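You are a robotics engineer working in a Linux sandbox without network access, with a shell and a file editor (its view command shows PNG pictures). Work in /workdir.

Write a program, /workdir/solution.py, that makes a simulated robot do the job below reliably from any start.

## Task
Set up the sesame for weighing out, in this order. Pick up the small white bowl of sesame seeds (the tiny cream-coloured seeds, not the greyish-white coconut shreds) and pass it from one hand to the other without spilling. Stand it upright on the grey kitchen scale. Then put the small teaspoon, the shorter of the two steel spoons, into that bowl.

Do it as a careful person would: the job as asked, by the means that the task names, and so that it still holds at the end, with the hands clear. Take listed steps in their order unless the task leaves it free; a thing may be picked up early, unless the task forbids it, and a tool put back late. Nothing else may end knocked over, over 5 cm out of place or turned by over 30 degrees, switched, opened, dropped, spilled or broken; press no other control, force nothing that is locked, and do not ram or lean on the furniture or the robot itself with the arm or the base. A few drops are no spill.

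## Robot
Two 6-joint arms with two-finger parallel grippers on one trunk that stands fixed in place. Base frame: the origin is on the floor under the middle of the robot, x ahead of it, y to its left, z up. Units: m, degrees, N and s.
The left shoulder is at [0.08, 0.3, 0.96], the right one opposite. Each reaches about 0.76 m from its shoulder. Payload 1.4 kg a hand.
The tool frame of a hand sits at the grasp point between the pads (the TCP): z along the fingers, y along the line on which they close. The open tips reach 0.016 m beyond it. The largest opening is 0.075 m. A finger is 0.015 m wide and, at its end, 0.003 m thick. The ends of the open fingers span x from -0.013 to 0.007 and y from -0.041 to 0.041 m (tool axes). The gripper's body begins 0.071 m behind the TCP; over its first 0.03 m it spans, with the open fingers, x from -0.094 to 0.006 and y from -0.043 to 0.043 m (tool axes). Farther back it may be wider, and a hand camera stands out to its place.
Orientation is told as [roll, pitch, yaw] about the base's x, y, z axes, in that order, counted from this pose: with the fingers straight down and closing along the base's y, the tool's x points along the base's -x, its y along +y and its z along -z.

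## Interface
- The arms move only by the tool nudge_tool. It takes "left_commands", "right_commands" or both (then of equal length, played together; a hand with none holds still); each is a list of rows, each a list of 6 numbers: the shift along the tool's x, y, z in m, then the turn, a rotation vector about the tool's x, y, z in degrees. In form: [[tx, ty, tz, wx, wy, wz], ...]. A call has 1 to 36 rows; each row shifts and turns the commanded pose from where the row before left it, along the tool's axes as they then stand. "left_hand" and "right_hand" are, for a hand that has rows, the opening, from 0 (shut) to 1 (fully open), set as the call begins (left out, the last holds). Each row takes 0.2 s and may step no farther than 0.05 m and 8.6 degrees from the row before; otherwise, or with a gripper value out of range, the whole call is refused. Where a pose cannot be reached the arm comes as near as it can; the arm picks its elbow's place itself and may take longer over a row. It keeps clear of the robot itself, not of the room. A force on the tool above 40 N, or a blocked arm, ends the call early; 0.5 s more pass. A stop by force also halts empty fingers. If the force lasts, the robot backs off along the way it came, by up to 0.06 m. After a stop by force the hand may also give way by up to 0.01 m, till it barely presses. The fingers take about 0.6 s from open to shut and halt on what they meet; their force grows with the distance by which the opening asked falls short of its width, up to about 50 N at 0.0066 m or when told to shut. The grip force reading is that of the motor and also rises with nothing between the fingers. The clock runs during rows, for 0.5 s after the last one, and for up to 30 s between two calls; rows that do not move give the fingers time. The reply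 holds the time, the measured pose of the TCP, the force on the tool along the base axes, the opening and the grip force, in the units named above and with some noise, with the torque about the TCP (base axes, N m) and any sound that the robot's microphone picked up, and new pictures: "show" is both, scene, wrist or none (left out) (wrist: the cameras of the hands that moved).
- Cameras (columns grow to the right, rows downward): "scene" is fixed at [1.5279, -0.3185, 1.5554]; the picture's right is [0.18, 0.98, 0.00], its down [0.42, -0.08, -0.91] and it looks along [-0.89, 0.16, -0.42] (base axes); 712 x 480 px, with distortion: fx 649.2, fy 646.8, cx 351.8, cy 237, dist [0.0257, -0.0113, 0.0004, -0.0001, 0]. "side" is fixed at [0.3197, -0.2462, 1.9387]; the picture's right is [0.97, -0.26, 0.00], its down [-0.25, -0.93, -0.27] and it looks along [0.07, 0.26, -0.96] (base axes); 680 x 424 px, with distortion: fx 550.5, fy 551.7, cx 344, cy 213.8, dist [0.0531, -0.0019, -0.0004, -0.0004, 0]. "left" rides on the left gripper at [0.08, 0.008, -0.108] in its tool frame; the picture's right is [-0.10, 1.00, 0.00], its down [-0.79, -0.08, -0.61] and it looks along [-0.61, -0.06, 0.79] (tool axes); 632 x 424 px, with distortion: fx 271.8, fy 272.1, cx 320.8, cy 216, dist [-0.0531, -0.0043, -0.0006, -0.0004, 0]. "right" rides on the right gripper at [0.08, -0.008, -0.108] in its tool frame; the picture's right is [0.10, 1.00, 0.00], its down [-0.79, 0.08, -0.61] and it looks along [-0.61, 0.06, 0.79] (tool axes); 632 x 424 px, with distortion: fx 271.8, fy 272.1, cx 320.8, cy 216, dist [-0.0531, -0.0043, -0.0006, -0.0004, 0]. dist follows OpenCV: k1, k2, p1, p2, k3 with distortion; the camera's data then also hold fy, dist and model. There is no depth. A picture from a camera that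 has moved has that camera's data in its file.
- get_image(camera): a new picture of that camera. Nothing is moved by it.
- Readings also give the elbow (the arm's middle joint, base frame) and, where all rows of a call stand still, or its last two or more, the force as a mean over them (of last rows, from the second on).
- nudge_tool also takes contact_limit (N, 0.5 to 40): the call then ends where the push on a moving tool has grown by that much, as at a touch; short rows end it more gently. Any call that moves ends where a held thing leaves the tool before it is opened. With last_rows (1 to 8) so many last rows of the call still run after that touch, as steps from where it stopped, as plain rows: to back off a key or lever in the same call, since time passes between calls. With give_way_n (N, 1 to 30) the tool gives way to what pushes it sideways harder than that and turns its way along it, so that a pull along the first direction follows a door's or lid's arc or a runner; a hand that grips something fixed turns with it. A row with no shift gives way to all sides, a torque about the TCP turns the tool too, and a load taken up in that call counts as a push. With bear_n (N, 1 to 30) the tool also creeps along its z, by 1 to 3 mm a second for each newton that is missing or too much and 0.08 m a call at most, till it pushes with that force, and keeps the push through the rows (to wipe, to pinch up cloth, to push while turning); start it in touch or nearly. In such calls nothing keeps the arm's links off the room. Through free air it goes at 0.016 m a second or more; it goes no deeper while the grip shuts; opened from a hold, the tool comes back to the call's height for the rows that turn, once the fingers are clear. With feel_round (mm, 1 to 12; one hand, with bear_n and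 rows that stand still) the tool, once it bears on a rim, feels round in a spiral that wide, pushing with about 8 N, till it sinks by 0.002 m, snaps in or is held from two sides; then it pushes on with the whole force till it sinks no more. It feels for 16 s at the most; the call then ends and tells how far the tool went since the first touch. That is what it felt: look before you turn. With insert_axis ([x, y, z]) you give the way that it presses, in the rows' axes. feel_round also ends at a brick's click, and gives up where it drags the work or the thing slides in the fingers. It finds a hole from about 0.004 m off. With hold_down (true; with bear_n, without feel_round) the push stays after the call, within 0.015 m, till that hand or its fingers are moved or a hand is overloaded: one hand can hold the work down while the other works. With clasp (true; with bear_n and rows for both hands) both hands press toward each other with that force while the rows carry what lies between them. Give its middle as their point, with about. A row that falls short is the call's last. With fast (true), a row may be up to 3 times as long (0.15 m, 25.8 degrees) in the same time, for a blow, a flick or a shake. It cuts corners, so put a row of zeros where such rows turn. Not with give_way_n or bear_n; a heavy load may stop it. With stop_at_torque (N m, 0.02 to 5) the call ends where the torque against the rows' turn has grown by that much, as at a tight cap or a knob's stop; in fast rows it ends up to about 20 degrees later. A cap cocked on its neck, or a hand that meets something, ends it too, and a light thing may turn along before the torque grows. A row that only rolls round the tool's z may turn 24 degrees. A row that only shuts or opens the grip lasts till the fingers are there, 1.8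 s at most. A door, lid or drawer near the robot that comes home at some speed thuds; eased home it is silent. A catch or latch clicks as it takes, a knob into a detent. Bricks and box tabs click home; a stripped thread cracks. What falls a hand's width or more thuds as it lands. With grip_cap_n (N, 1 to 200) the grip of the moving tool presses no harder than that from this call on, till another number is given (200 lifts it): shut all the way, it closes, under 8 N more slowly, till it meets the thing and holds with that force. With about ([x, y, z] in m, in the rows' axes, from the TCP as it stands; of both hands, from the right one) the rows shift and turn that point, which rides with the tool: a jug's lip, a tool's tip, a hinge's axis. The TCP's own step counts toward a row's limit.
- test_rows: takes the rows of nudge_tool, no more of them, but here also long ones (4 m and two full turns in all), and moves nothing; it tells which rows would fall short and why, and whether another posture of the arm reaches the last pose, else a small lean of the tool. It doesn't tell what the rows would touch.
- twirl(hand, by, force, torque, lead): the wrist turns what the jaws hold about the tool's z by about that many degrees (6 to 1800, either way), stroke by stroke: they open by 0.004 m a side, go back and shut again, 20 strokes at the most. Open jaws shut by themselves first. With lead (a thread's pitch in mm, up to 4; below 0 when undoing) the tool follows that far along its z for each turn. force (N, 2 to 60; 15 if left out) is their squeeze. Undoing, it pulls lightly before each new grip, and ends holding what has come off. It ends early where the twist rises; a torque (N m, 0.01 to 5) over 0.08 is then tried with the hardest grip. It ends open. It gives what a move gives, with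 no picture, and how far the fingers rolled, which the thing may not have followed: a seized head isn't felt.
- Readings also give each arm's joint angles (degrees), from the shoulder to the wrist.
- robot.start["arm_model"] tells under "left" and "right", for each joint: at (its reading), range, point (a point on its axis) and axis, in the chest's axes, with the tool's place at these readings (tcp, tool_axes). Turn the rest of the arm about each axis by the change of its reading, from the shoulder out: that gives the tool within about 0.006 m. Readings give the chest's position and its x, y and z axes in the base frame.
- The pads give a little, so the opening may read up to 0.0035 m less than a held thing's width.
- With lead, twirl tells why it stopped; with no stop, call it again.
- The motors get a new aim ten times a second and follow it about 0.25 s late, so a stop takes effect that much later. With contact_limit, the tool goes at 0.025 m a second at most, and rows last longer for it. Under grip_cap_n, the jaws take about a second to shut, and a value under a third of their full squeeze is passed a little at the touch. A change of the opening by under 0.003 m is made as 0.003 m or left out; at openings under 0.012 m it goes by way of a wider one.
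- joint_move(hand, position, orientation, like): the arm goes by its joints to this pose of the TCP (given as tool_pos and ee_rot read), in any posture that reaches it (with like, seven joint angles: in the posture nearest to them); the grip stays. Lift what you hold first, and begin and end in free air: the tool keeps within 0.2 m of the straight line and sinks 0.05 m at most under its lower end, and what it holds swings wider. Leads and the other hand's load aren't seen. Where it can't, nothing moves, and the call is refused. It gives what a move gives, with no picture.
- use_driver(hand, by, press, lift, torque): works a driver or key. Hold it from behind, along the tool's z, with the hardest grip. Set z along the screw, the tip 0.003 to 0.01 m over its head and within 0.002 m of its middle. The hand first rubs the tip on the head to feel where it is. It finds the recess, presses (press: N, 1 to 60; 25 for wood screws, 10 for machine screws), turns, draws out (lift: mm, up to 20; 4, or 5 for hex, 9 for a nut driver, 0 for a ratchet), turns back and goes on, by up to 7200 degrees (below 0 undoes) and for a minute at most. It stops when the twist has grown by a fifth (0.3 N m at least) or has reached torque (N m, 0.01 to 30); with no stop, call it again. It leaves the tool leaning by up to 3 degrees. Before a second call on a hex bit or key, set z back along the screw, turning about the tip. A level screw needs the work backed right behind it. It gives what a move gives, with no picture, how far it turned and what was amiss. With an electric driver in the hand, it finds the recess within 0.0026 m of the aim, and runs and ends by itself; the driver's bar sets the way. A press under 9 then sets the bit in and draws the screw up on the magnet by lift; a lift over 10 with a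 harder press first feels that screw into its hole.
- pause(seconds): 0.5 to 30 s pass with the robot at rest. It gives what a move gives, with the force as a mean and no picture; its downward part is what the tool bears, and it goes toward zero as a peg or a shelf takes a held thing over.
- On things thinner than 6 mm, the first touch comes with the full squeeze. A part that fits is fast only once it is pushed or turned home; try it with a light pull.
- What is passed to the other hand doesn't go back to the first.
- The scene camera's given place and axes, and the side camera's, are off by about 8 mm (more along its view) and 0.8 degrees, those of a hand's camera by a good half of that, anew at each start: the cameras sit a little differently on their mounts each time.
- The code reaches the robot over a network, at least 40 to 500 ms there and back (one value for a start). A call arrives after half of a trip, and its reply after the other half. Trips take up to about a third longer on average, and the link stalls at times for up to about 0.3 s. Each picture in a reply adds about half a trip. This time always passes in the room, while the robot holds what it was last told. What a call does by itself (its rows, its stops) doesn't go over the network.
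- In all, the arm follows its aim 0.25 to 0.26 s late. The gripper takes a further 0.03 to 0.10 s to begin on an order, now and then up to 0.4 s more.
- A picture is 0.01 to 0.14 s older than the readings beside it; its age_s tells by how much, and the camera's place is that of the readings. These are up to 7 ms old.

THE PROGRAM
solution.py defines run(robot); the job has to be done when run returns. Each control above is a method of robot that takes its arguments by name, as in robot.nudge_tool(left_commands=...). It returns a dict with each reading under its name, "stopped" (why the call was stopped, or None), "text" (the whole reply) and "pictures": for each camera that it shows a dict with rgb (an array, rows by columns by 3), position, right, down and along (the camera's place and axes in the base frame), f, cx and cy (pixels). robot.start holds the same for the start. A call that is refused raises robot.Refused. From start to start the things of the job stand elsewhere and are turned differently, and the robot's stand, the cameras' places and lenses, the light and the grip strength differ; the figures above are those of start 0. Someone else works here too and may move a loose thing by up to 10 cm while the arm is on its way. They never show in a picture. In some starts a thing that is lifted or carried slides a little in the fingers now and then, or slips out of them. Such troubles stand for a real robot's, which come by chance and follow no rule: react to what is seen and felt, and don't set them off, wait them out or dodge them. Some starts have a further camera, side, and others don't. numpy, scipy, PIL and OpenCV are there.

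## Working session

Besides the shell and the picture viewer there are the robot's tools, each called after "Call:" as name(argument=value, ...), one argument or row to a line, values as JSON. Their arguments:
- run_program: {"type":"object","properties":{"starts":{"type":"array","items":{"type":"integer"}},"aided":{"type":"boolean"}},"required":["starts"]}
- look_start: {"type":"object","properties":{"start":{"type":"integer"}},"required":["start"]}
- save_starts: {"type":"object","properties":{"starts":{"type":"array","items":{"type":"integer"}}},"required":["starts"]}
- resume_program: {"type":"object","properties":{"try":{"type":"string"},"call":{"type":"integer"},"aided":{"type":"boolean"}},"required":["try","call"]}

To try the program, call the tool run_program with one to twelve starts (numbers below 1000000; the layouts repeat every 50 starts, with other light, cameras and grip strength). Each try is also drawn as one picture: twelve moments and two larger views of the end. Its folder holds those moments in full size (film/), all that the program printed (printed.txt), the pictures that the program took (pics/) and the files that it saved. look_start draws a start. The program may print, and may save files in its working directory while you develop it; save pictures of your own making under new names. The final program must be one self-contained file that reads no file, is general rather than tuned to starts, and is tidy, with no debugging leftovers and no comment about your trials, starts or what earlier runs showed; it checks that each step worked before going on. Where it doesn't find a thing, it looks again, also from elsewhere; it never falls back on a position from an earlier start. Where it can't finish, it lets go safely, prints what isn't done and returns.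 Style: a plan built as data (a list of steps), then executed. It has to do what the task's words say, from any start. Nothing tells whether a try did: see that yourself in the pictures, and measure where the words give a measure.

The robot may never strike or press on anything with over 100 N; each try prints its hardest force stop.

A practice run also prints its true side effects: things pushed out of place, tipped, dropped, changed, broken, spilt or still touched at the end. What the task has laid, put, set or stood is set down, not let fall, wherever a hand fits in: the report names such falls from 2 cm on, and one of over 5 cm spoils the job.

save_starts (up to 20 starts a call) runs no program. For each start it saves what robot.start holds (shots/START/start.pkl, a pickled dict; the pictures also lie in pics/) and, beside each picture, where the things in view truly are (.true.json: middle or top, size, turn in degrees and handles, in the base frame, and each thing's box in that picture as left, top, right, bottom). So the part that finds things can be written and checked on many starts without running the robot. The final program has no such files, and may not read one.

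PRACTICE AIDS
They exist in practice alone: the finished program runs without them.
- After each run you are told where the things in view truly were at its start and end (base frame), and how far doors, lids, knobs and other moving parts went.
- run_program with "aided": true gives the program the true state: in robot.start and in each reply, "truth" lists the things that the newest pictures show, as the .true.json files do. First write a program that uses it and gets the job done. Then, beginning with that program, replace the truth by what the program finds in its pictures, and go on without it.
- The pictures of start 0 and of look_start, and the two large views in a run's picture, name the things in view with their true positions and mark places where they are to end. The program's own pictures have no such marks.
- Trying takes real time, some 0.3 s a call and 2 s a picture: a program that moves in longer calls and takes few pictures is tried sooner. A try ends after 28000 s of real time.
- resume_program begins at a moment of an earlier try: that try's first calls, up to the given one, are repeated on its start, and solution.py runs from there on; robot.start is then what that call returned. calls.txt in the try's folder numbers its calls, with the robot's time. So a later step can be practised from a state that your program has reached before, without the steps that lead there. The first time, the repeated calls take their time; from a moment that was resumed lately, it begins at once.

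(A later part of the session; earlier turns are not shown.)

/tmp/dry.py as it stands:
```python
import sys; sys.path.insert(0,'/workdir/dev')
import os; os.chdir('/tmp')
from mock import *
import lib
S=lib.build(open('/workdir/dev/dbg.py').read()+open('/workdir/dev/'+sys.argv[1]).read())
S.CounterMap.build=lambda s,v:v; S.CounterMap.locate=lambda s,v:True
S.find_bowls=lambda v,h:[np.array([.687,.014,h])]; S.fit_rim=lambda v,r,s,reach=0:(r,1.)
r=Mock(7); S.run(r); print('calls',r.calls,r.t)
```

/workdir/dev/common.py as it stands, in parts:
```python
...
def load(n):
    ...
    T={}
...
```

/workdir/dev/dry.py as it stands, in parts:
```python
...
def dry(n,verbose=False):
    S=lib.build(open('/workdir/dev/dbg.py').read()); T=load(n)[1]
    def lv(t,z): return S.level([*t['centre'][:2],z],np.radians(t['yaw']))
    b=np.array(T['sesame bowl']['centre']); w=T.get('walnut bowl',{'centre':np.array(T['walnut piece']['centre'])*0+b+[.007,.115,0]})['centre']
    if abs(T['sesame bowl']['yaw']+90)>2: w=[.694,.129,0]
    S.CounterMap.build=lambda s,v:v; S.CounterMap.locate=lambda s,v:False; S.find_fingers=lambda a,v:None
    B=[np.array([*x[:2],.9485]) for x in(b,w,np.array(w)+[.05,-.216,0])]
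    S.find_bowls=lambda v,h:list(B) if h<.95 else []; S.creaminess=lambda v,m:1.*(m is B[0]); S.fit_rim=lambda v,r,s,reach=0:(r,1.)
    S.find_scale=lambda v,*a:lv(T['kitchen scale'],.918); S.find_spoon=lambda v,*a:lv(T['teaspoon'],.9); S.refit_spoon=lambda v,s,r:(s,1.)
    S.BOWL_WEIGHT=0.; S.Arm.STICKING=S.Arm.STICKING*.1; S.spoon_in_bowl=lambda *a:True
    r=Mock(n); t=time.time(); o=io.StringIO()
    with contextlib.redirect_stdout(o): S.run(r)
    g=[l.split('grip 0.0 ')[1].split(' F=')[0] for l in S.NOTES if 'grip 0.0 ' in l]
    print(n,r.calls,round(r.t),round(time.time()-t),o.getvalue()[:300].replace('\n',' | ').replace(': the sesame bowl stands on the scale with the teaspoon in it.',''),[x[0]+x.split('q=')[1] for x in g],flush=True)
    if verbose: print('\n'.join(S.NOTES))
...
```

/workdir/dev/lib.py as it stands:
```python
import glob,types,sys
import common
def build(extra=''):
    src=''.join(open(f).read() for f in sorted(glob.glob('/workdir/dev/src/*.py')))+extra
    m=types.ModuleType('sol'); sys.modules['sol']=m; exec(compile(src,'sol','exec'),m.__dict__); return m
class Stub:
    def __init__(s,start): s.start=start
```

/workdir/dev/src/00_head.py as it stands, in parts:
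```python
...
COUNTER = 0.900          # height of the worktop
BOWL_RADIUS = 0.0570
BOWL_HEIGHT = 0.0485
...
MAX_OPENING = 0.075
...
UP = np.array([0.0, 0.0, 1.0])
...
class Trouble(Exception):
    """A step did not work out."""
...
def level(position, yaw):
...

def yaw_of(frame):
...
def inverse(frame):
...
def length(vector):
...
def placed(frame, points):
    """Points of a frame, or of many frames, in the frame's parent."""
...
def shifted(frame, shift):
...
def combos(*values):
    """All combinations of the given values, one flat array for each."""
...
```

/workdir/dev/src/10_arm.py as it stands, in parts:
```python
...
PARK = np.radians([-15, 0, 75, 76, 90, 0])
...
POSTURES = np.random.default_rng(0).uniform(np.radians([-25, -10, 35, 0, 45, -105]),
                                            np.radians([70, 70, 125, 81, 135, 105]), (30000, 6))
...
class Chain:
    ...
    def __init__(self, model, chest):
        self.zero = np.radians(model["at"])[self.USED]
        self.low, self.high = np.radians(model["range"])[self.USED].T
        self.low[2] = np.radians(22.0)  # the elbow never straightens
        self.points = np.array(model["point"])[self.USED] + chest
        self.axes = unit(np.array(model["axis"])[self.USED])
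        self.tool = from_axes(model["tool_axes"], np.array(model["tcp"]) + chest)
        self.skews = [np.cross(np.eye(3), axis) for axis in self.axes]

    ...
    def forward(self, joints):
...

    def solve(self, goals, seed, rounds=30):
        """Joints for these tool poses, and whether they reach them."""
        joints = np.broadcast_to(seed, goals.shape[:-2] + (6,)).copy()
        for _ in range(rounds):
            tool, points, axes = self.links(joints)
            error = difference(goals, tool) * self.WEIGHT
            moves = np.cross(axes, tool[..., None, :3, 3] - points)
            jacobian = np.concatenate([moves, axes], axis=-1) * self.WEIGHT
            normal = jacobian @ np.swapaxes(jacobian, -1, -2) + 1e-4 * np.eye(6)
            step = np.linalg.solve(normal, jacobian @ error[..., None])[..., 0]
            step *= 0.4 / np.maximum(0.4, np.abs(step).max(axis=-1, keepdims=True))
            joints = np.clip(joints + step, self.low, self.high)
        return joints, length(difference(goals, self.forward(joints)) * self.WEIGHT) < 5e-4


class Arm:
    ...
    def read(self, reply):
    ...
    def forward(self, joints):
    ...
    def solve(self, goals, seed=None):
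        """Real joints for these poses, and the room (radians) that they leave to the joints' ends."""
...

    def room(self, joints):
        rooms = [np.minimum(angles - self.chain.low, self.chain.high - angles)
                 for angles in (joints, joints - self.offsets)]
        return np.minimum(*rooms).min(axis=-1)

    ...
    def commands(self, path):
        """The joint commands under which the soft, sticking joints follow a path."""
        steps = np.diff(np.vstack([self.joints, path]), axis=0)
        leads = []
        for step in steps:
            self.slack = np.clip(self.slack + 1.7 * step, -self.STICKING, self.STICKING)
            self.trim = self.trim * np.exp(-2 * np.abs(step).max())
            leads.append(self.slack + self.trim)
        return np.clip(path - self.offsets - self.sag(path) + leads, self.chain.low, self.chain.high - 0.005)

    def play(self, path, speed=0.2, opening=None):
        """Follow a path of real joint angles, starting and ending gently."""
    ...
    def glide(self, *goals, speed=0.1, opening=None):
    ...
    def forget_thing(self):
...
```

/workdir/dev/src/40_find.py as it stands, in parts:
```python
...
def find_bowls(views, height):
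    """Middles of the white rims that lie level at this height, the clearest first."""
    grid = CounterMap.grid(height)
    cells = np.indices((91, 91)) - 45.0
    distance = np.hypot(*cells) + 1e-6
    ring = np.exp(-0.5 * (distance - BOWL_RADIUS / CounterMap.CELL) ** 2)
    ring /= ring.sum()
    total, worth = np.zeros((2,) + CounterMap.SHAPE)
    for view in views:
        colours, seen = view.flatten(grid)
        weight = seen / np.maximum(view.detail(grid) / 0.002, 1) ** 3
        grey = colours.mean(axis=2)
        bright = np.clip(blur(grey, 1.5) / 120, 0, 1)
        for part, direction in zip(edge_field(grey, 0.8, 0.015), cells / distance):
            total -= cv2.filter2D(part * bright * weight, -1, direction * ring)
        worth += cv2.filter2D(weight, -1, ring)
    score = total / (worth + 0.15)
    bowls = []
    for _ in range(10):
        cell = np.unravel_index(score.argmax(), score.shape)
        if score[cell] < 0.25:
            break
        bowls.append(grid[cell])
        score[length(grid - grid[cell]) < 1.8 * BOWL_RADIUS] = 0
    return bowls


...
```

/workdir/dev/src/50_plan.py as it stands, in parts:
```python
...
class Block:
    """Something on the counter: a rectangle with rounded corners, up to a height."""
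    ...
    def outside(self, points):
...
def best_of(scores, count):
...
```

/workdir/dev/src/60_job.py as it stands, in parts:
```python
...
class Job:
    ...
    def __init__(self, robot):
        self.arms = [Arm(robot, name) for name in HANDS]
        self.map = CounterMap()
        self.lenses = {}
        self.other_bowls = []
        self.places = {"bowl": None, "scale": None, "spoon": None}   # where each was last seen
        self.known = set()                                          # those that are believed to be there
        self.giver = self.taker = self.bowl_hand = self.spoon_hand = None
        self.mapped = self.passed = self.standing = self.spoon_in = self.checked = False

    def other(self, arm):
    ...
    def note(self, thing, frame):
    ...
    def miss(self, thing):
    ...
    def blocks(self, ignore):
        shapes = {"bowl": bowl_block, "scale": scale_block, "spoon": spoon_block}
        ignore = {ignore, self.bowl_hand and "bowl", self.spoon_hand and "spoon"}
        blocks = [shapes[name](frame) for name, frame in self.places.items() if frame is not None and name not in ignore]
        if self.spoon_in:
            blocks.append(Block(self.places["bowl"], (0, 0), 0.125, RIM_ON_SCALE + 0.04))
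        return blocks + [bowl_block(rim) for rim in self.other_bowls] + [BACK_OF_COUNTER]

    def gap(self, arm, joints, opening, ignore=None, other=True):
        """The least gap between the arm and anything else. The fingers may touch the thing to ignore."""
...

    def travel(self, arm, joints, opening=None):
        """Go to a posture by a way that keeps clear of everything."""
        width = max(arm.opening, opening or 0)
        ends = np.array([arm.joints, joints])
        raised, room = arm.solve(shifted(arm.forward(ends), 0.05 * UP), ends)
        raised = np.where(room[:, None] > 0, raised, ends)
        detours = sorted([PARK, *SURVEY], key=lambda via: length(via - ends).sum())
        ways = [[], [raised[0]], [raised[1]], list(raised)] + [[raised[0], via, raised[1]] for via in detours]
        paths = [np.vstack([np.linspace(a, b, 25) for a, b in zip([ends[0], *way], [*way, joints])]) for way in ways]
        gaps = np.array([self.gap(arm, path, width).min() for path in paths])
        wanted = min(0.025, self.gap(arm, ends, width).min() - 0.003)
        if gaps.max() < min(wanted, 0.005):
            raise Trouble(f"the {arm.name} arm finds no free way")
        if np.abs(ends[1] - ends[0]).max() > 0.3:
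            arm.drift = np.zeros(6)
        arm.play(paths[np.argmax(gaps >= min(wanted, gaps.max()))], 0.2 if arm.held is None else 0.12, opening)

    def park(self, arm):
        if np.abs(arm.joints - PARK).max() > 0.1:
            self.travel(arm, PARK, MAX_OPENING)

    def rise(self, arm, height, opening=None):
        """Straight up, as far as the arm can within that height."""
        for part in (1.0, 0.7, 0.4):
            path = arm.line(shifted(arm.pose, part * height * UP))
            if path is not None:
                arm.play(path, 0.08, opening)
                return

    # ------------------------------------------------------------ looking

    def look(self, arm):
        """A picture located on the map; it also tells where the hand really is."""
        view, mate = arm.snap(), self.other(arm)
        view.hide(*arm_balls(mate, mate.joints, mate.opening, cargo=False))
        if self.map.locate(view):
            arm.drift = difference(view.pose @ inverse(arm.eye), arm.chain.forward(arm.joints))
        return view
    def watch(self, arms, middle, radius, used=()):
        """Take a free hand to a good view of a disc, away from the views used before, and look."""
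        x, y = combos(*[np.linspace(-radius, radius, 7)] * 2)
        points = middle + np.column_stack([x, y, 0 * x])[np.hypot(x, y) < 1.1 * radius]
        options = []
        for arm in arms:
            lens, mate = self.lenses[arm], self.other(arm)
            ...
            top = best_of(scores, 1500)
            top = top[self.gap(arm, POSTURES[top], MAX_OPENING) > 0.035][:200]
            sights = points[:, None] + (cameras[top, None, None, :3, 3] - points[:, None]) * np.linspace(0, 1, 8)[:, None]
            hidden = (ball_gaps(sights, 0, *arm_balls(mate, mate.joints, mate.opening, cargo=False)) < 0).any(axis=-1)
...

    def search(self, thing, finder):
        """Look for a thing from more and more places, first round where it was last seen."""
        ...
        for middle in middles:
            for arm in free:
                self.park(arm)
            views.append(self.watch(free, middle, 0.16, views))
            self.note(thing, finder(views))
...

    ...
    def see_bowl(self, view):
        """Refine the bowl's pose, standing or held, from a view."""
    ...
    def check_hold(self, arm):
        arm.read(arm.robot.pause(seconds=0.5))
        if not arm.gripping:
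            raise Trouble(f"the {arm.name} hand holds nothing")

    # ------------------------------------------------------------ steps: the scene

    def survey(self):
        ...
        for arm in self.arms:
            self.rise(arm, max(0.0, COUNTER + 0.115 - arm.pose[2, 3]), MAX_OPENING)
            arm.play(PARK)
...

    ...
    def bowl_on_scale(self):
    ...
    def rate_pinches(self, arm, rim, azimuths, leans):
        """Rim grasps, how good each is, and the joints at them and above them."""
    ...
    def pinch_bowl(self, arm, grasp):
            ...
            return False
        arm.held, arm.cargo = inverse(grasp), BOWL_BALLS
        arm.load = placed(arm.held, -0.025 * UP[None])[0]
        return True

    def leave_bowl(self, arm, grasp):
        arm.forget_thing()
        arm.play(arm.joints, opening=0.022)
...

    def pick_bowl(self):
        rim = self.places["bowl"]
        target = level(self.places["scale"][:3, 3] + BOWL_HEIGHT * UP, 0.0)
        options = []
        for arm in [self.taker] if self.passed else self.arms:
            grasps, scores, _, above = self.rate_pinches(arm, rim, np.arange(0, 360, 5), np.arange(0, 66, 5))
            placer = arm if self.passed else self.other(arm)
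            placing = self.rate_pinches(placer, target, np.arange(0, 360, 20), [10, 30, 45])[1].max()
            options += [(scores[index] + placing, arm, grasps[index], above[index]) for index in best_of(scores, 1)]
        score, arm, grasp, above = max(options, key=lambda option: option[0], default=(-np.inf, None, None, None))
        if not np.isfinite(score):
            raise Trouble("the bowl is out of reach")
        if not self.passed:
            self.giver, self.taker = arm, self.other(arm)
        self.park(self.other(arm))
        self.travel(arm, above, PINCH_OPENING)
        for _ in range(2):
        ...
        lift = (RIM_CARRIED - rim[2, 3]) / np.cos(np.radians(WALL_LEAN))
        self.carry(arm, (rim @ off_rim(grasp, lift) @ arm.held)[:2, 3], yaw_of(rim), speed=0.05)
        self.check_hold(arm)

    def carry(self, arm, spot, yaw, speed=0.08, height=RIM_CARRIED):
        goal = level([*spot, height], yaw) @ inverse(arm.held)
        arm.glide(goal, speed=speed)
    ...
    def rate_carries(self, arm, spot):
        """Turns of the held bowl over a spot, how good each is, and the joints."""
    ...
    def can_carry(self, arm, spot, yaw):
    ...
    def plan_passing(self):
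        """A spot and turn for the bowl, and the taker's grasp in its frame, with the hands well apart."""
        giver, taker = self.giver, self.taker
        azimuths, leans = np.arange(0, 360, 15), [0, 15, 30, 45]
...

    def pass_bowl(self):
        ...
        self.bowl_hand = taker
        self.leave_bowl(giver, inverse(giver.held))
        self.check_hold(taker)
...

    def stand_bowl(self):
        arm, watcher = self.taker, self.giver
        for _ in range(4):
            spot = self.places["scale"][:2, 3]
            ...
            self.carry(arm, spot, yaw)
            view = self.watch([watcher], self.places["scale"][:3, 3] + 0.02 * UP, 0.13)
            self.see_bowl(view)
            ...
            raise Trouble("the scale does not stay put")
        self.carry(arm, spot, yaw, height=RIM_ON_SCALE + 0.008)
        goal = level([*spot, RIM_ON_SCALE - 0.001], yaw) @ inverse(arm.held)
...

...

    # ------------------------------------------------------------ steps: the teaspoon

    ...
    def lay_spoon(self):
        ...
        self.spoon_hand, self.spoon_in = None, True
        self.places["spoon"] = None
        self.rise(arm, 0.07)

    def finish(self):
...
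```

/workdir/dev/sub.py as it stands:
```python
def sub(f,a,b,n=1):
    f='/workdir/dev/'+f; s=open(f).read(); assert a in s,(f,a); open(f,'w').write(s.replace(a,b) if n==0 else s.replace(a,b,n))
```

```bash
cd /workdir/dev && python3 - <<'E'
from sub import sub
sub('src/10_arm.py','''    def solve(self, goals, seed, rounds=30):
        """Joints for these tool poses, and whether they reach them."""
        joints = np.broadcast_to(seed, goals.shape[:-2] + (6,)).copy()
''','''    def solve(self, goals, seed, rounds=30, weight=WEIGHT):
        """Joints for these tool poses, and whether they reach them."""
        joints = np.broadcast_to(seed, goals.shape[:-2] + (6,)).copy()
''')
sub('src/10_arm.py','* self.WEIGHT','* weight',0)
sub('src/10_arm.py','''        self.low[2] = np.radians(22.0)  # the elbow never straightens
''','''        self.low, self.high = self.low + 0.03, self.high - 0.03
        self.low[2] = np.radians(22.0)  # the elbow never straightens
''')
sub('src/10_arm.py','self.chain.high - 0.005)','self.chain.high)')
sub('src/10_arm.py','''    def room(self, joints):''','''    def raised(self, joints, height):
        """Joints with the tool straight above its place at these; it tilts where it has to."""
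        goal = shifted(self.chain.forward(joints), np.multiply.outer(height, UP))
        upright, room = self.chain.solve(goal, joints)
        tilted = self.chain.solve(goal, joints, weight=np.array([1, 1, 1, 0.03, 0.03, 0.03]))[0]
        return np.where(room[..., None], upright, tilted)

    def rise(self, height, opening=None):
        self.play(self.raised(self.joints, np.linspace(0, height, 8)), 0.08, opening)

    def room(self, joints):'''.replace('upright, room','upright, reached').replace('room[...','reached[...'))
s=open('src/60_job.py').read()
def cut(a,b,new):
    global s
    i=s.index(a); k=s.index(b,i); s=s[:i]+new+s[k:]
cut('    def travel(','    def park(','''    def travel(self, arm, joints, opening=None):
        """Go to a posture by a way that keeps clear of everything."""
        width = max(arm.opening, opening or 0)
        ends = np.array([arm.joints, joints])
        lifts = [arm.raised(ends, 0.04), arm.raised(ends, 0.09)]
        vias = POSTURES[np.argsort(length(POSTURES[:, None] - ends).sum(axis=1))[:3000]]
        vias = vias[self.gap(arm, vias, width) > 0.06][::10][:30]
        ways = [[]] + [way for start, end in lifts for way in ([start], [end], [start, end])]
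        ways += [[lifts[0][0], via, lifts[0][1]] for via in [*vias, PARK]]
        paths = [np.vstack([np.linspace(a, b, 20) for a, b in zip([ends[0], *way], [*way, joints])]) for way in ways]
        gaps = np.array([self.gap(arm, path, width).min() for path in paths])
        wanted = min(0.025, self.gap(arm, ends, width).min() - 0.003)
        if gaps.max() < min(wanted, 0.005):
            raise Trouble(f"the {arm.name} arm finds no free way")
        if np.abs(ends[1] - ends[0]).max() > 0.3:
            arm.drift = np.zeros(6)
        arm.play(paths[np.argmax(gaps >= min(wanted, gaps.max()))], 0.2 if arm.held is None else 0.12, opening)

''')
cut('    def rise(self, arm','    # ------------------------------------------------------------ looking','')
s=s.replace('self.rise(arm, ','arm.rise(')
s=s.replace('''        if self.spoon_in:
            blocks.append(Block(self.places["bowl"], (0, 0), 0.125, RIM_ON_SCALE + 0.04))
''','')
s=s.replace('''        self.places["spoon"] = None
        arm.rise(0.07)
''','''        self.note("spoon", level(placed(goal @ inverse(grasp), np.array([[-0.025, 0, 0.005]]))[0], yaw_of(goal @ inverse(grasp))))
        arm.rise(0.06)
''')
cut('    def pick_bowl(','        self.park(self.other(arm))\n        self.travel(arm, above, PINCH','''    def pick_bowl(self):
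        """Lift the bowl with the hand that suits; if the other could not place it, first bring it nearer."""
        target = level(self.places["scale"][:3, 3] + BOWL_HEIGHT * UP, 0.0)
        options = []
        for arm in self.arms:
            grasps, scores, _, above = self.rate_pinches(arm, self.places["bowl"], np.arange(0, 360, 5), np.arange(0, 61, 5))
            placer = arm if self.passed else self.other(arm)
            placing = max(-1, self.rate_pinches(placer, target, np.arange(0, 360, 15), [0, 15, 30, 45])[1].max())
            options += [(scores[index] + placing, placing > 0.1, arm, grasps[index], above[index]) for index in best_of(scores, 1)]
        if not options:
            raise Trouble("the bowl is out of reach")
        _, suits, arm, grasp, above = max(options, key=lambda option: option[0])
''')
s=s.replace('''yaw_of(rim), speed=0.05)
        self.check_hold(arm)
''','''yaw_of(rim), speed=0.05)
        self.check_hold(arm)
        if not suits:
            self.set_bowl_aside()
''')
cut('        self.carry(arm, spot, yaw, height=RIM_ON_SCALE + 0.008)','    # ------------------------------------------------------------ steps: the teaspoon','''        self.put_bowl_down(spot, yaw, RIM_ON_SCALE)
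        if not self.see_bowl(self.look(watcher)) or not self.bowl_on_scale():
            self.miss("bowl")
        self.standing = True

    def carry_to_best(self, spots):
        """Carry the bowl, turned as suits the arm, to the first of the spots that it can get to."""
        arm = self.bowl_hand
        for spot in spots:
            yaws, scores, _ = self.rate_carries(arm, spot)
            for yaw in yaws[best_of(scores, 12)]:
                if self.can_carry(arm, spot, yaw):
                    self.carry(arm, spot, yaw)
                    return spot, yaw
        raise Trouble("the place for the bowl is out of reach")

    def put_bowl_down(self, spot, yaw, height):
        """Lower the bowl, let what is under it take its weight, and let go."""
        arm = self.bowl_hand
        self.carry(arm, spot, yaw, 0.04, height + 0.008)
        goal = level([*spot, height - 0.001], yaw) @ inverse(arm.held)
        arm.glide(goal, speed=0.03)
        arm.load = None
        arm.glide(goal, speed=0.02)
        self.bowl_hand = None
        self.note("bowl", level([*spot, height], yaw))
        self.leave_bowl(arm)

    def free_spots(self, thing, room):
        """Places on the bare counter, those that both hands reach best first."""
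        spots = np.column_stack(combos(np.arange(0.49, 0.62, 0.02), np.arange(-0.3, 0.31, 0.02), [COUNTER]))
        spots = spots[np.min([block.outside(spots) for block in self.blocks(thing)], axis=0) > room]
        return spots[np.argsort(length(spots[:, :2] - [0.4, 0]))]

    def set_bowl_aside(self):
        self.park(self.other(self.bowl_hand))
        self.put_bowl_down(*self.carry_to_best(self.free_spots("bowl", BOWL_RADIUS + 0.01)[:24:3, :2]), RIM_ON_COUNTER)

''')
cut('        arm, watcher = self.taker, self.giver\n','            view = self.watch([watcher], self.places["scale"]','''        watcher = self.other(self.bowl_hand)
        for _ in range(4):
            self.park(watcher)
            spot, yaw = self.carry_to_best([self.places["scale"][:2, 3]])
''')
s=s.replace('''    def leave_bowl(self, arm, grasp):
        arm.forget_thing()''','''    def leave_bowl(self, arm):
        grasp = inverse(arm.held)
        arm.forget_thing()''')
s=s.replace('''        if not arm.gripping:
            self.leave_bowl(arm, grasp)
            return False
        arm.held, arm.cargo = inverse(grasp), BOWL_BALLS
''','''        arm.held, arm.cargo = inverse(grasp), BOWL_BALLS
        if not arm.gripping:
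            self.leave_bowl(arm)
            return False
''')
s=s.replace('self.leave_bowl(giver, inverse(giver.held))','self.leave_bowl(giver)')
s=s.replace('giver, taker = self.giver, self.taker','giver, taker = self.bowl_hand, self.other(self.bowl_hand)')
s=s.replace('self.giver = self.taker = self.bowl_hand','self.bowl_hand')
open('src/60_job.py','w').write(s)
sub('dry.py',"S.find_scale=","S.find_scale=")
E
(timeout 280 python3 dry.py 2 20 22 > /tmp/d1.txt &  timeout 280 python3 dry.py 24 30 0 > /tmp/d2.txt; wait); cat /tmp/d1.txt /tmp/d2.txt | cut -c1-330
```

```text
2 115 203 9 Done |  ['r[ 21  53  44  43  75 -57]', 'l[27 25 86 42 88 65]', 'r[ 9 20 85 51 74 30]', 'r[ 31  48  59  36  84 -49]']
20 130 157 15 Could not put the teaspoon into the bowl: the right arm finds no free way. | Could not put the teaspoon into the bowl: the right arm finds no free way. | Could not put the teaspoon into the bowl: the right arm finds no free way. | Could not put the teaspoon into the bowl: the right arm finds no free way. |  ['l[ 23
22 111 153 10 Could not check the result and clear the hands: the left arm finds no free way. | Could not check the result and clear the hands: the left arm finds no free way. | Could not check the result and clear the hands: the left arm finds no free way. | Could not check the result and clear the hands: the left arm ['l[ 27  
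24 99 177 8 Done |  ['l[ 27  57  43  33  74 -47]', 'r[29 35 64 44 77 26]', 'l[ 25  35  73  56 101  33]']
30 102 181 8 Done |  ['l[ 26  49  48  57  85 -80]', 'r[23 29 74 42 73 20]', 'l[ 27  22  92  59  83 -43]']
0 100 163 8 Done |  ['l[19 49 48 57 95 80]', 'r[25 27 75 51 82 45]', 'l[ 16  25  91  36  79 -19]']
```

```bash
cd /workdir/dev && timeout 100 python3 dry.py 20 -v | grep -A12 -m1 "pick up the teaspoon" | cut -c1-170; timeout 100 python3 dry.py 22 -v | grep -A22 -m1 "put the teaspoon" | cut -c1-170; python3 -c "
from common import *
for n in(20,22): T=load(n)[1]; print([ (T[k]['centre'],T[k]['yaw']) for k in('kitchen scale','teaspoon','sesame bowl')])"
```

```text
[71] ===== pick up the teaspoon t 111.9
[72] travel r p=[ 0.3682 -0.3828  1.1145] q=[-15   0  75  76  90   0] F=[-1.0, 0.7, -0.9] o=0.075
[74] travel l p=[0.5255 0.1236 0.9662] q=[ 22  28  76  52  79 -93] F=[0.3, 0.7, -0.4] o=0.075
[76] look left 0 drift [0. 0. 0.] [0. 0. 0.] bowl=[0.637, 0.064, 0.925],y-90.0,t0,z[0.9, 0.949] scale=[0.46, -0.164, 0.909],y-115.0,t0,z[0.9, 0.918] teaspoon=[0.526, 0.11
[76] note spoon (array([0.526, 0.113, 0.9  ]), 65) 1.0
[77] glide l p=[0.5084 0.0872 0.9354] q=[ 27  29  83  45  81 -88] F=[0.3, 0.7, -0.4] o=0.028 err=[ 0.2 -0.1  0.6] [-0.  -0.1 -0. ]
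[79] look left 0 drift [0. 0. 0.] [0. 0. 0.] bowl=[0.637, 0.064, 0.925],y-90.0,t0,z[0.9, 0.949] scale=[0.46, -0.164, 0.909],y-115.0,t0,z[0.9, 0.918] teaspoon=[0.526, 0.11
[80] glide l p=[0.5084 0.0872 0.9154] q=[ 27  29  86  40  81 -88] F=[0.3, 0.7, -0.4] o=0.028 err=[ 0.1 -0.1  0.6] [-0.  -0.1  0. ]
[80] settle l p=[0.5084 0.0872 0.9154] q=[ 27  29  86  40  81 -88] F=[0.3, 0.7, -0.4] o=0.028 err=[ 0.1 -0.1  0.6] [-0.  -0.1  0. ]
[81] grip 0.0 l p=[0.5084 0.0872 0.9154] q=[ 27  29  86  40  81 -88] F=[0.3, 0.7, -0.4] o=0.003
[83]       took 1.7
[83] ===== put the teaspoon into the bowl t 131.6
[84] travel l p=[ 0.4126 -0.2088  1.0438] q=[ 52  41  51  36  66 -58] F=[0.3, 0.7, -0.4] o=0.003
[82] ===== put the teaspoon into the bowl t 133.5
[83] travel l p=[ 0.4897 -0.1782  1.037 ] q=[ 60  52  47  26 127 -93] F=[-0.3, -0.4, 0.3] o=0.003
[85] look left 0 drift [0. 0. 0.] [0. 0. 0.] bowl=[0.687, 0.014, 0.925],y-90.0,t0,z[0.9, 0.949] scale=[0.49, -0.242, 0.909],y70.0,t0,z[0.9, 0.918] teaspoon=[0.549, 0.105,
[86] travel r p=[ 0.4319 -0.1038  1.2244] q=[ 44  16  46  70 125 -39] F=[-1.0, 0.6, 0.2] o=0.075
[88] look right 0 drift [0. 0. 0.] [0. 0. 0.] bowl=[0.687, 0.014, 0.925],y-90.0,t0,z[0.9, 0.949] scale=[0.49, -0.242, 0.909],y70.0,t0,z[0.9, 0.918] teaspoon=[0.549, 0.105
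[88] see_bowl True 1.0 [ 0.49   -0.242   0.9665] tilt [0. 0.]
[89] glide l p=[ 0.4897 -0.1781  0.9944] q=[ 60  53  56  17 127 -93] F=[-0.3, -0.4, 0.3] o=0.003 err=[-0.  -0.   0.8] [-0.  -0.1 -0. ]
[89] settle l p=[ 0.4897 -0.1781  0.9944] q=[ 60  53  56  17 127 -93] F=[-0.3, -0.4, 0.3] o=0.003 err=[-0.  -0.  -1.2] [-0.  -0.1 -0. ]
[90] glide l p=[ 0.4896 -0.1781  0.9864] q=[ 60  53  58  15 127 -93] F=[-0.3, -0.4, 0.3] o=0.003 err=[ 0.  -0.   0.7] [-0.1 -0.   0. ]
[92] grip 0.022 l p=[ 0.4896 -0.1781  0.9864] q=[ 60  53  58  15 127 -93] F=[-0.3, -0.4, 0.3] o=0.022
[92] note spoon (array([ 0.5013, -0.1784,  0.983 ]), -100) 1.0
[93]       took 1.1
[93] ===== check the result and clear the hands t 153.3
[93] travel TROUBLE the left arm finds no free way
[95] ===== check the result and clear the hands t 153.3
[95] travel TROUBLE the left arm finds no free way
[97] ===== check the result and clear the hands t 153.3
[97] travel TROUBLE the left arm finds no free way
[99] ===== check the result and clear the hands t 153.3
[99] travel TROUBLE the left arm finds no free way
[101] ===== check the result and clear the hands t 153.3
[101] travel TROUBLE the left arm finds no free way
[103] ===== check the result and clear the hands t 153.3
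[([0.46, -0.164, 0.909], -115.0), ([0.526, 0.113, 0.907], 65.0), ([0.637, 0.064, 0.925], -90.0)]
[([0.49, -0.242, 0.909], 70.0), ([0.549, 0.105, 0.907], -79.0), ([0.687, 0.014, 0.925], -90.0)]
```

```bash
cd /workdir/dev && python3 - <<'E'
s=open('src/60_job.py').read()
def cut(a,b,new):
    global s
    i=s.index(a); k=s.index(b,i); s=s[:i]+new+s[k:]
def rep(a,b):
    global s
    assert a in s,a; s=s.replace(a,b)
cut('    def travel(','    # ------------------------------------------------------------ looking','''    def way(self, arm, joints, width):
        """A path to a posture that keeps clear of everything; None if there is none."""
        ends = np.array([arm.joints, joints])
        lifts = [arm.raised(ends, 0.04), arm.raised(ends, 0.09)]
        vias = POSTURES[np.argsort(length(POSTURES[:, None] - ends).sum(axis=1))[:3000:10]]
        vias = vias[self.gap(arm, vias, width) > 0.06][:30]
        ways = [[]] + [way for start, end in lifts for way in ([start], [end], [start, end])]
        ways += [[lifts[0][0], via, lifts[0][1]] for via in [*vias, PARK]]
        paths = [np.vstack([np.linspace(a, b, 20) for a, b in zip([ends[0], *way], [*way, joints])]) for way in ways]
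        gaps = np.array([self.gap(arm, path, width).min() for path in paths])
        wanted = min(0.025, self.gap(arm, ends, width).min() - 0.003)
        return paths[np.argmax(gaps >= min(wanted, gaps.max()))] if gaps.max() >= min(wanted, 0.01) else None

    def travel(self, arm, joints, opening=None):
        path = self.way(arm, joints, max(arm.opening, opening or 0))
        if path is None:
            raise Trouble(f"the {arm.name} arm finds no free way")
        if np.abs(joints - arm.joints).max() > 0.3:
            arm.drift = np.zeros(6)
        arm.play(path, 0.2 if arm.held is None else 0.12, opening)

    def park(self, *arms):
        """Take these arms back to their sides, first the one that is less hemmed in."""
        arms = [arm for arm in arms if np.abs(arm.joints - PARK).max() > 0.1]
        for arm in sorted(arms, key=lambda arm: self.way(arm, PARK, arm.opening) is None):
            self.travel(arm, PARK)

''')
rep('''            top = top[self.gap(arm, POSTURES[top], MAX_OPENING) > 0.035][:200]
''','''            gaps = self.gap(arm, POSTURES[top], MAX_OPENING)
            scores[top] += 2 * np.minimum(gaps, 0.08)
            top = top[gaps > 0.035][:300]
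''')
cut('        if not options:\n            raise Trouble("there is no free place','    def search(','''        for _, arm, joints in sorted(options, key=lambda option: -option[0])[:150:6]:
            if self.way(arm, joints, MAX_OPENING) is not None:
                self.travel(arm, joints, MAX_OPENING)
                return self.look(arm)
        raise Trouble("there is no free place to look from")

''')
rep('''            for arm in free:
                self.park(arm)
''','''            self.park(*free)
''')
rep('''        for arm in self.arms:
            self.park(arm)
        view = self.watch(self.arms,''','''        self.park(*self.arms)
        view = self.watch(self.arms,''')
rep('''        for arm in self.arms:
            self.park(arm)
''','''        self.park(*self.arms)
''')
open('src/60_job.py','w').write(s)
E
(timeout 280 python3 dry.py 2 20 22 > /tmp/d1.txt &  timeout 280 python3 dry.py 24 30 0 > /tmp/d2.txt; wait); cat /tmp/d1.txt /tmp/d2.txt | cut -c1-330; ./mk2.sh dbg.py
```

```text
2 115 205 9 Done |  ['r[ 21  53  44  43  75 -57]', 'l[27 25 86 42 88 65]', 'r[ 9 20 85 51 74 30]', 'r[ 31  48  59  36  84 -49]']
20 101 177 8 Done |  ['l[ 23  48  49  58  79 -92]', 'r[23 29 74 42 73 20]', 'l[ 27  29  86  40  81 -88]']
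22 99 177 7 Done |  ['l[ 27  57  42  33  74 -47]', 'r[15 31 68 59 71 23]', 'l[ 22  31  84  34  86 -60]']
24 99 167 8 Done |  ['l[ 27  57  43  33  74 -47]', 'r[29 35 64 44 77 26]', 'l[ 25  35  73  56 101  33]']
30 100 174 8 Done |  ['l[ 26  49  48  57  85 -80]', 'r[23 29 74 42 73 20]', 'l[ 27  22  92  59  83 -43]']
0 100 164 8 Done |  ['l[19 49 48 57 95 80]', 'r[25 27 75 51 82 45]', 'l[ 16  25  91  36  79 -19]']
```

Call:
run_program(
  starts=[0,10],
  aided=true,
)

```text
start 0: the program ran to its end; ended at 283 s after 117 calls; force stops 0; side effects: none; picture: runs/008_start0/film.png
truly, at the start (base frame, m): sesame bowl middle [0.637, 0.064, 0.925], turned -90.0 degrees; kitchen scale middle [0.408, -0.19, 0.909], turned -155.0 degrees; teaspoon middle [0.47, 0.172, 0.907], turned 142.0 degrees; walnut piece middle [0.604, 0.186, 0.93], turned -79.0 degrees; walnut piece middle [0.624, 0.204, 0.929], turned -87.0 degrees; walnut half middle [0.614, 0.169, 0.93], turned -99.0 degrees; walnut piece middle [0.632, 0.219, 0.932], turned -64.0 degrees; kitchen scale tare button middle [0.322, -0.135, 0.919], slid to -0.0 (shut 0.0, open 0.002); walnut half middle [0.627, 0.183, 0.933], turned -91.0 degrees; walnut piece middle [0.642, 0.216, 0.925], turned -88.0 degrees; walnut piece middle [0.643, 0.206, 0.927], turned -65.0 degrees; walnut piece middle [0.622, 0.149, 0.927], turned -66.0 degrees; walnut half middle [0.637, 0.16, 0.932], turned -99.0 degrees; walnut bowl middle [0.644, 0.179, 0.925], turned -90.0 degrees; walnut piece middle [0.649, 0.182, 0.929], turned -97.0 degrees; walnut piece middle [0.632, 0.144, 0.926], turned -89.0 degrees
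truly, at the end (base frame, m): sesame bowl middle [0.433, -0.267, 0.943], turned -137.0 degrees; kitchen scale middle [0.43, -0.259, 0.909], turned -155.0 degrees; teaspoon middle [0.477, -0.253, 0.966], turned -170.0 degrees; kitchen scale tare button middle [0.344, -0.204, 0.919], slid to -0.0 (shut 0.0, open 0.002); hob power key middle [0.634, -0.41, 0.906], slid to -0.0 (shut 0.0, open 0.002); hob minus key middle [0.634, -0.45, 0.906], slid to -0.0 (shut 0.0, open 0.002); hob plus key middle [0.634, -0.49, 0.906], slid to -0.0 (shut 0.0, open 0.002); walnut piece middle [0.604, 0.186, 0.93], turned -79.0 degrees; walnut piece middle [0.632, 0.219, 0.932], turned -64.0 degrees; walnut piece middle [0.624, 0.204, 0.929], turned -87.0 degrees; walnut half middle [0.627, 0.183, 0.933], turned -91.0 degrees; walnut piece middle [0.642, 0.216, 0.925], turned -88.0 degrees; walnut half middle [0.614, 0.169, 0.93], turned -99.0 degrees; hob one zone key middle [0.634, -0.55, 0.906], slid to -0.0 (shut 0.0, open 0.002); walnut piece middle [0.643, 0.206, 0.927], turned -65.0 degrees; walnut piece middle [0.662, 0.215, 0.928], turned -44.0 degrees
truly, parts that move: kitchen scale tare button slides from 0 (shut) to 2 (open) mm: -0 at the start, -0 to -0 on the way, -0 at the end; hob power key slides from 0 (shut) to 2 (open) mm: -0 at the start, -0 to -0 on the way, -0 at the end; hob plus key slides from 0 (shut) to 2 (open) mm: -0 at the start, -0 to -0 on the way, -0 at the end; hob one zone key slides from 0 (shut) to 2 (open) mm: -0 at the start, -0 to -0 on the way, -0 at the end; hob minus key slides from 0 (shut) to 2 (open) mm: -0 at the start, -0 to -0 on the way, -0 at the end; hob two zone key slides from 0 (shut) to 2 (open) mm: -0 at the start, -0 to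 -0 on the way, -0 at the end; hob three zone key slides from 0 (shut) to 2 (open) mm: -0 at the start, -0 to -0 on the way, -0 at the end; hob four zone key slides from 0 (shut) to 2 (open) mm: -0 at the start, -0 to -0 on the way, -0 at the end
Done: the sesame bowl stands on the scale with the teaspoon in it.

start 10: the program ran to its end; ended at 280 s after 127 calls; force stops 0; side effects: none; picture: runs/008_start10/film.png
truly, at the start (base frame, m): sesame bowl middle [0.687, 0.014, 0.925], turned -90.0 degrees; kitchen scale middle [0.497, -0.194, 0.909], turned 28.0 degrees; teaspoon middle [0.523, 0.128, 0.907], turned 120.0 degrees; kitchen scale tare button middle [0.586, -0.245, 0.919], slid to -0.0 (shut 0.0, open 0.002); walnut piece middle [0.654, 0.136, 0.93], turned -79.0 degrees; walnut piece middle [0.674, 0.154, 0.929], turned -87.0 degrees; right island unit drawer middle [0.602, -0.55, 0.779], slid to 0.0 (shut 0.0, open 0.475); walnut piece middle [0.682, 0.169, 0.932], turned -64.0 degrees; walnut half middle [0.664, 0.119, 0.93], turned -99.0 degrees; walnut half middle [0.677, 0.133, 0.933], turned -91.0 degrees; hob power key middle [0.684, -0.46, 0.906], slid to -0.0 (shut 0.0, open 0.002); walnut piece middle [0.692, 0.166, 0.925], turned -88.0 degrees; walnut piece middle [0.693, 0.156, 0.927], turned -65.0 degrees; walnut piece middle [0.672, 0.099, 0.927], turned -66.0 degrees; walnut bowl middle [0.694, 0.129, 0.925], turned -90.0 degrees; hob minus key middle [0.684, -0.5, 0.906], slid to -0.0 (shut 0.0, open 0.002)
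truly, at the end (base frame, m): sesame bowl middle [0.499, -0.195, 0.943], turned -147.0 degrees; kitchen scale middle [0.497, -0.194, 0.909], turned 28.0 degrees; teaspoon middle [0.455, -0.212, 0.965], turned 31.0 degrees; kitchen scale tare button middle [0.586, -0.245, 0.919], slid to -0.0 (shut 0.0, open 0.002); hob power key middle [0.684, -0.46, 0.906], slid to -0.0 (shut 0.0, open 0.002); hob minus key middle [0.684, -0.5, 0.906], slid to -0.0 (shut 0.0, open 0.002); walnut piece middle [0.654, 0.136, 0.93], turned -79.0 degrees; walnut piece middle [0.682, 0.169, 0.932], turned -64.0 degrees; walnut piece middle [0.674, 0.154, 0.929], turned -87.0 degrees; walnut piece middle [0.692, 0.166, 0.925], turned -88.0 degrees; walnut half middle [0.677, 0.133, 0.933], turned -91.0 degrees; walnut half middle [0.664, 0.119, 0.93], turned -99.0 degrees; walnut piece middle [0.693, 0.156, 0.927], turned -65.0 degrees; right island unit drawer middle [0.602, -0.55, 0.779], slid to 0.0 (shut 0.0, open 0.475)
truly, parts that move: kitchen scale tare button slides from 0 (shut) to 2 (open) mm: -0 at the start, -0 to -0 on the way, -0 at the end; right island unit drawer slides from 0 (shut) to 475 (open) mm: 0 at the start, 0 to 0 on the way, 0 at the end; hob power key slides from 0 (shut) to 2 (open) mm: -0 at the start, -0 to -0 on the way, -0 at the end; hob minus key slides from 0 (shut) to 2 (open) mm: -0 at the start, -0 to -0 on the way, -0 at the end; hob plus key slides from 0 (shut) to 2 (open) mm: -0 at the start, -0 to -0 on the way, -0 at the end; hob one zone key slides from 0 (shut) to 2 (open) mm: -0 at the start, -0 to -0 on the way, -0 at the end
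Done: the sesame bowl stands on the scale with the teaspoon in it.
```

```bash
cd /workdir; ls; ls dev dev/src runs; wc -l dev/src/*.py; cat dev/mk2.sh; cat dev/dbg.py
```

```text
dev
pics
runs
shots
solution.py
start0
view
dev:
common.py
dbg.py
dry.py
e1.py
e2.py
e3.py
harness.py
kin.py
lib.py
mk.sh
mk2.sh
mock.py
reg.py
scene.py
src
sub.py
t1.py
t10.py
t2.py
t3.py
t4.py
t5.py
t6.py
t7.py
t8.py
t9.py

dev/src:
00_head.py
10_arm.py
20_view.py
30_map.py
40_find.py
45_find2.py
50_plan.py
60_job.py

runs:
003_start5
004_start6
005_start6
006_start7
007_start0
007_start1
007_start10
007_start2
007_start3
007_start4
007_start8
007_start9
008_start0
008_start10
  127 dev/src/00_head.py
  220 dev/src/10_arm.py
  115 dev/src/20_view.py
  140 dev/src/30_map.py
   99 dev/src/40_find.py
   93 dev/src/45_find2.py
  122 dev/src/50_plan.py
  536 dev/src/60_job.py
 1452 total
#!/bin/bash
cd /workdir/dev; cat src/*.py "$@" > ../solution.py; if grep -nE '^\s*while ' ../solution.py; then echo "WHILE LOOP!"; fi


import faulthandler,sys,pickle,time
faulthandler.dump_traceback_later(1200,exit=True,file=sys.__stderr__)
np.set_printoptions(precision=4,suppress=True,linewidth=200)
LOG=[]; NOTES=[]; CALLS=[0]
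def say(*a): NOTES.append(f'[{CALLS[0]}] '+' '.join(str(x) for x in a))
class Spy:
    def __init__(s,robot): s.robot=robot; s.start=robot.start; s.Refused=robot.Refused; s.truth={}; s.t=0; s.note(s.start,'start',{})
    def note(s,r,name,a):
        LOG.append(dict(tag=name,r=r,args=a)); CALLS[0]=len(LOG)-1; s.t=r.get('time_s',s.t)
        s.fresh={t['name']:t for t in r.get('truth',[]) or []} if r.get('pictures') else {}
        s.truth.update(s.fresh)
        if r.get('stopped'): print('STOPPED',CALLS[0],r['stopped']); say('STOPPED',r['stopped'])
        if 'sound' in r.get('text','') or 'heard' in r.get('text',''): say('TEXT',[l for l in r['text'].splitlines() if 'sound' in l or 'heard' in l])
        return r
    def nudge_tool(s,**a): return s.note(s.robot.nudge_tool(**a),'nudge',a)
    def get_image(s,**a): return s.note(s.robot.get_image(**a),'image',a)
    def pause(s,**a): return s.note(s.robot.pause(**a),'pause',a)
def state(a): return f'{a.name[0]} p={a.pose[:3,3]} q={np.round(np.degrees(a.joints)).astype(int)} F={a.reply[a.name+"_contact_force"]} o={a.opening}'
def things(spy):
    return ' '.join(f"{k.split()[-1]}={t['centre']},y{t.get('yaw')},t{t.get('tilt')},z{t.get('foot_top_z')}" for k,t in spy.fresh.items() if k in('sesame bowl','teaspoon','kitchen scale'))
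def wrap(cls,name,after):
    f=getattr(cls,name)
    def g(s,*a,**k):
        try: r=f(s,*a,**k)
        except Trouble as t: say(name,'TROUBLE',t); raise
        after(s,r,*a,**k); return r
    setattr(cls,name,g)
def err(a,goal): d=difference(goal,a.pose); return f'err={np.round(d[:3]*1e3,1)} {np.round(np.degrees(d[3:]),1)}'
wrap(Arm,'settle',lambda s,r,goal,*a:say('settle',state(s),err(s,goal)))
wrap(Arm,'glide',lambda s,r,*g,**k:say('glide',state(s),err(s,g[-1])))
wrap(Arm,'grip',lambda s,r,o:say('grip',o,state(s)))
wrap(Job,'travel',lambda s,r,a,*x:say('travel',state(a)))
wrap(Job,'look',lambda s,v,a:say('look',a.name,getattr(v,'matches',0),'drift',np.round(a.drift[:3]*1e3,1),np.round(np.degrees(a.drift[3:]),1),things(a.robot)))
wrap(Job,'see_bowl',lambda s,r,v:say('see_bowl',r,round(s.last_share,2),s.places['bowl'][:3,3],'tilt',np.round(np.degrees(s.places['bowl'][:2,2]),1)))
wrap(Job,'note',lambda s,r,n,f:say('note',n,None if f is None else (f[:3,3],round(np.degrees(yaw_of(f)))),round(float(getattr(find_scale,'best',0) if n=='scale' else getattr(s,'last_share',0)),2)))
wrap(Job,'pick_spoon',lambda s,r:say('spoon grasp z',inverse(s.spoon_hand.held)[:3,2]))
def staged(step):
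    act=step.act
    def g(job):
        JOB[:]=[job]; say('=====',step.words,'t',job.arms[0].robot.t); t=time.time(); act(job); say('      took',round(time.time()-t,1))
    step.act=g
JOB=[]
for step in PLAN: staged(step)
plain_run=run
def run(robot):
    try: plain_run(Spy(robot))
    finally:
        open('notes.txt','w').write('\n'.join(NOTES)+'\n'); pickle.dump(LOG,open('log.pkl','wb'))
        if JOB: pickle.dump({a.name:(a.offsets,a.eye) for a in JOB[0].arms}|{'map':(JOB[0].map.pattern,JOB[0].map.known)},open('cal.pkl','wb'))
```

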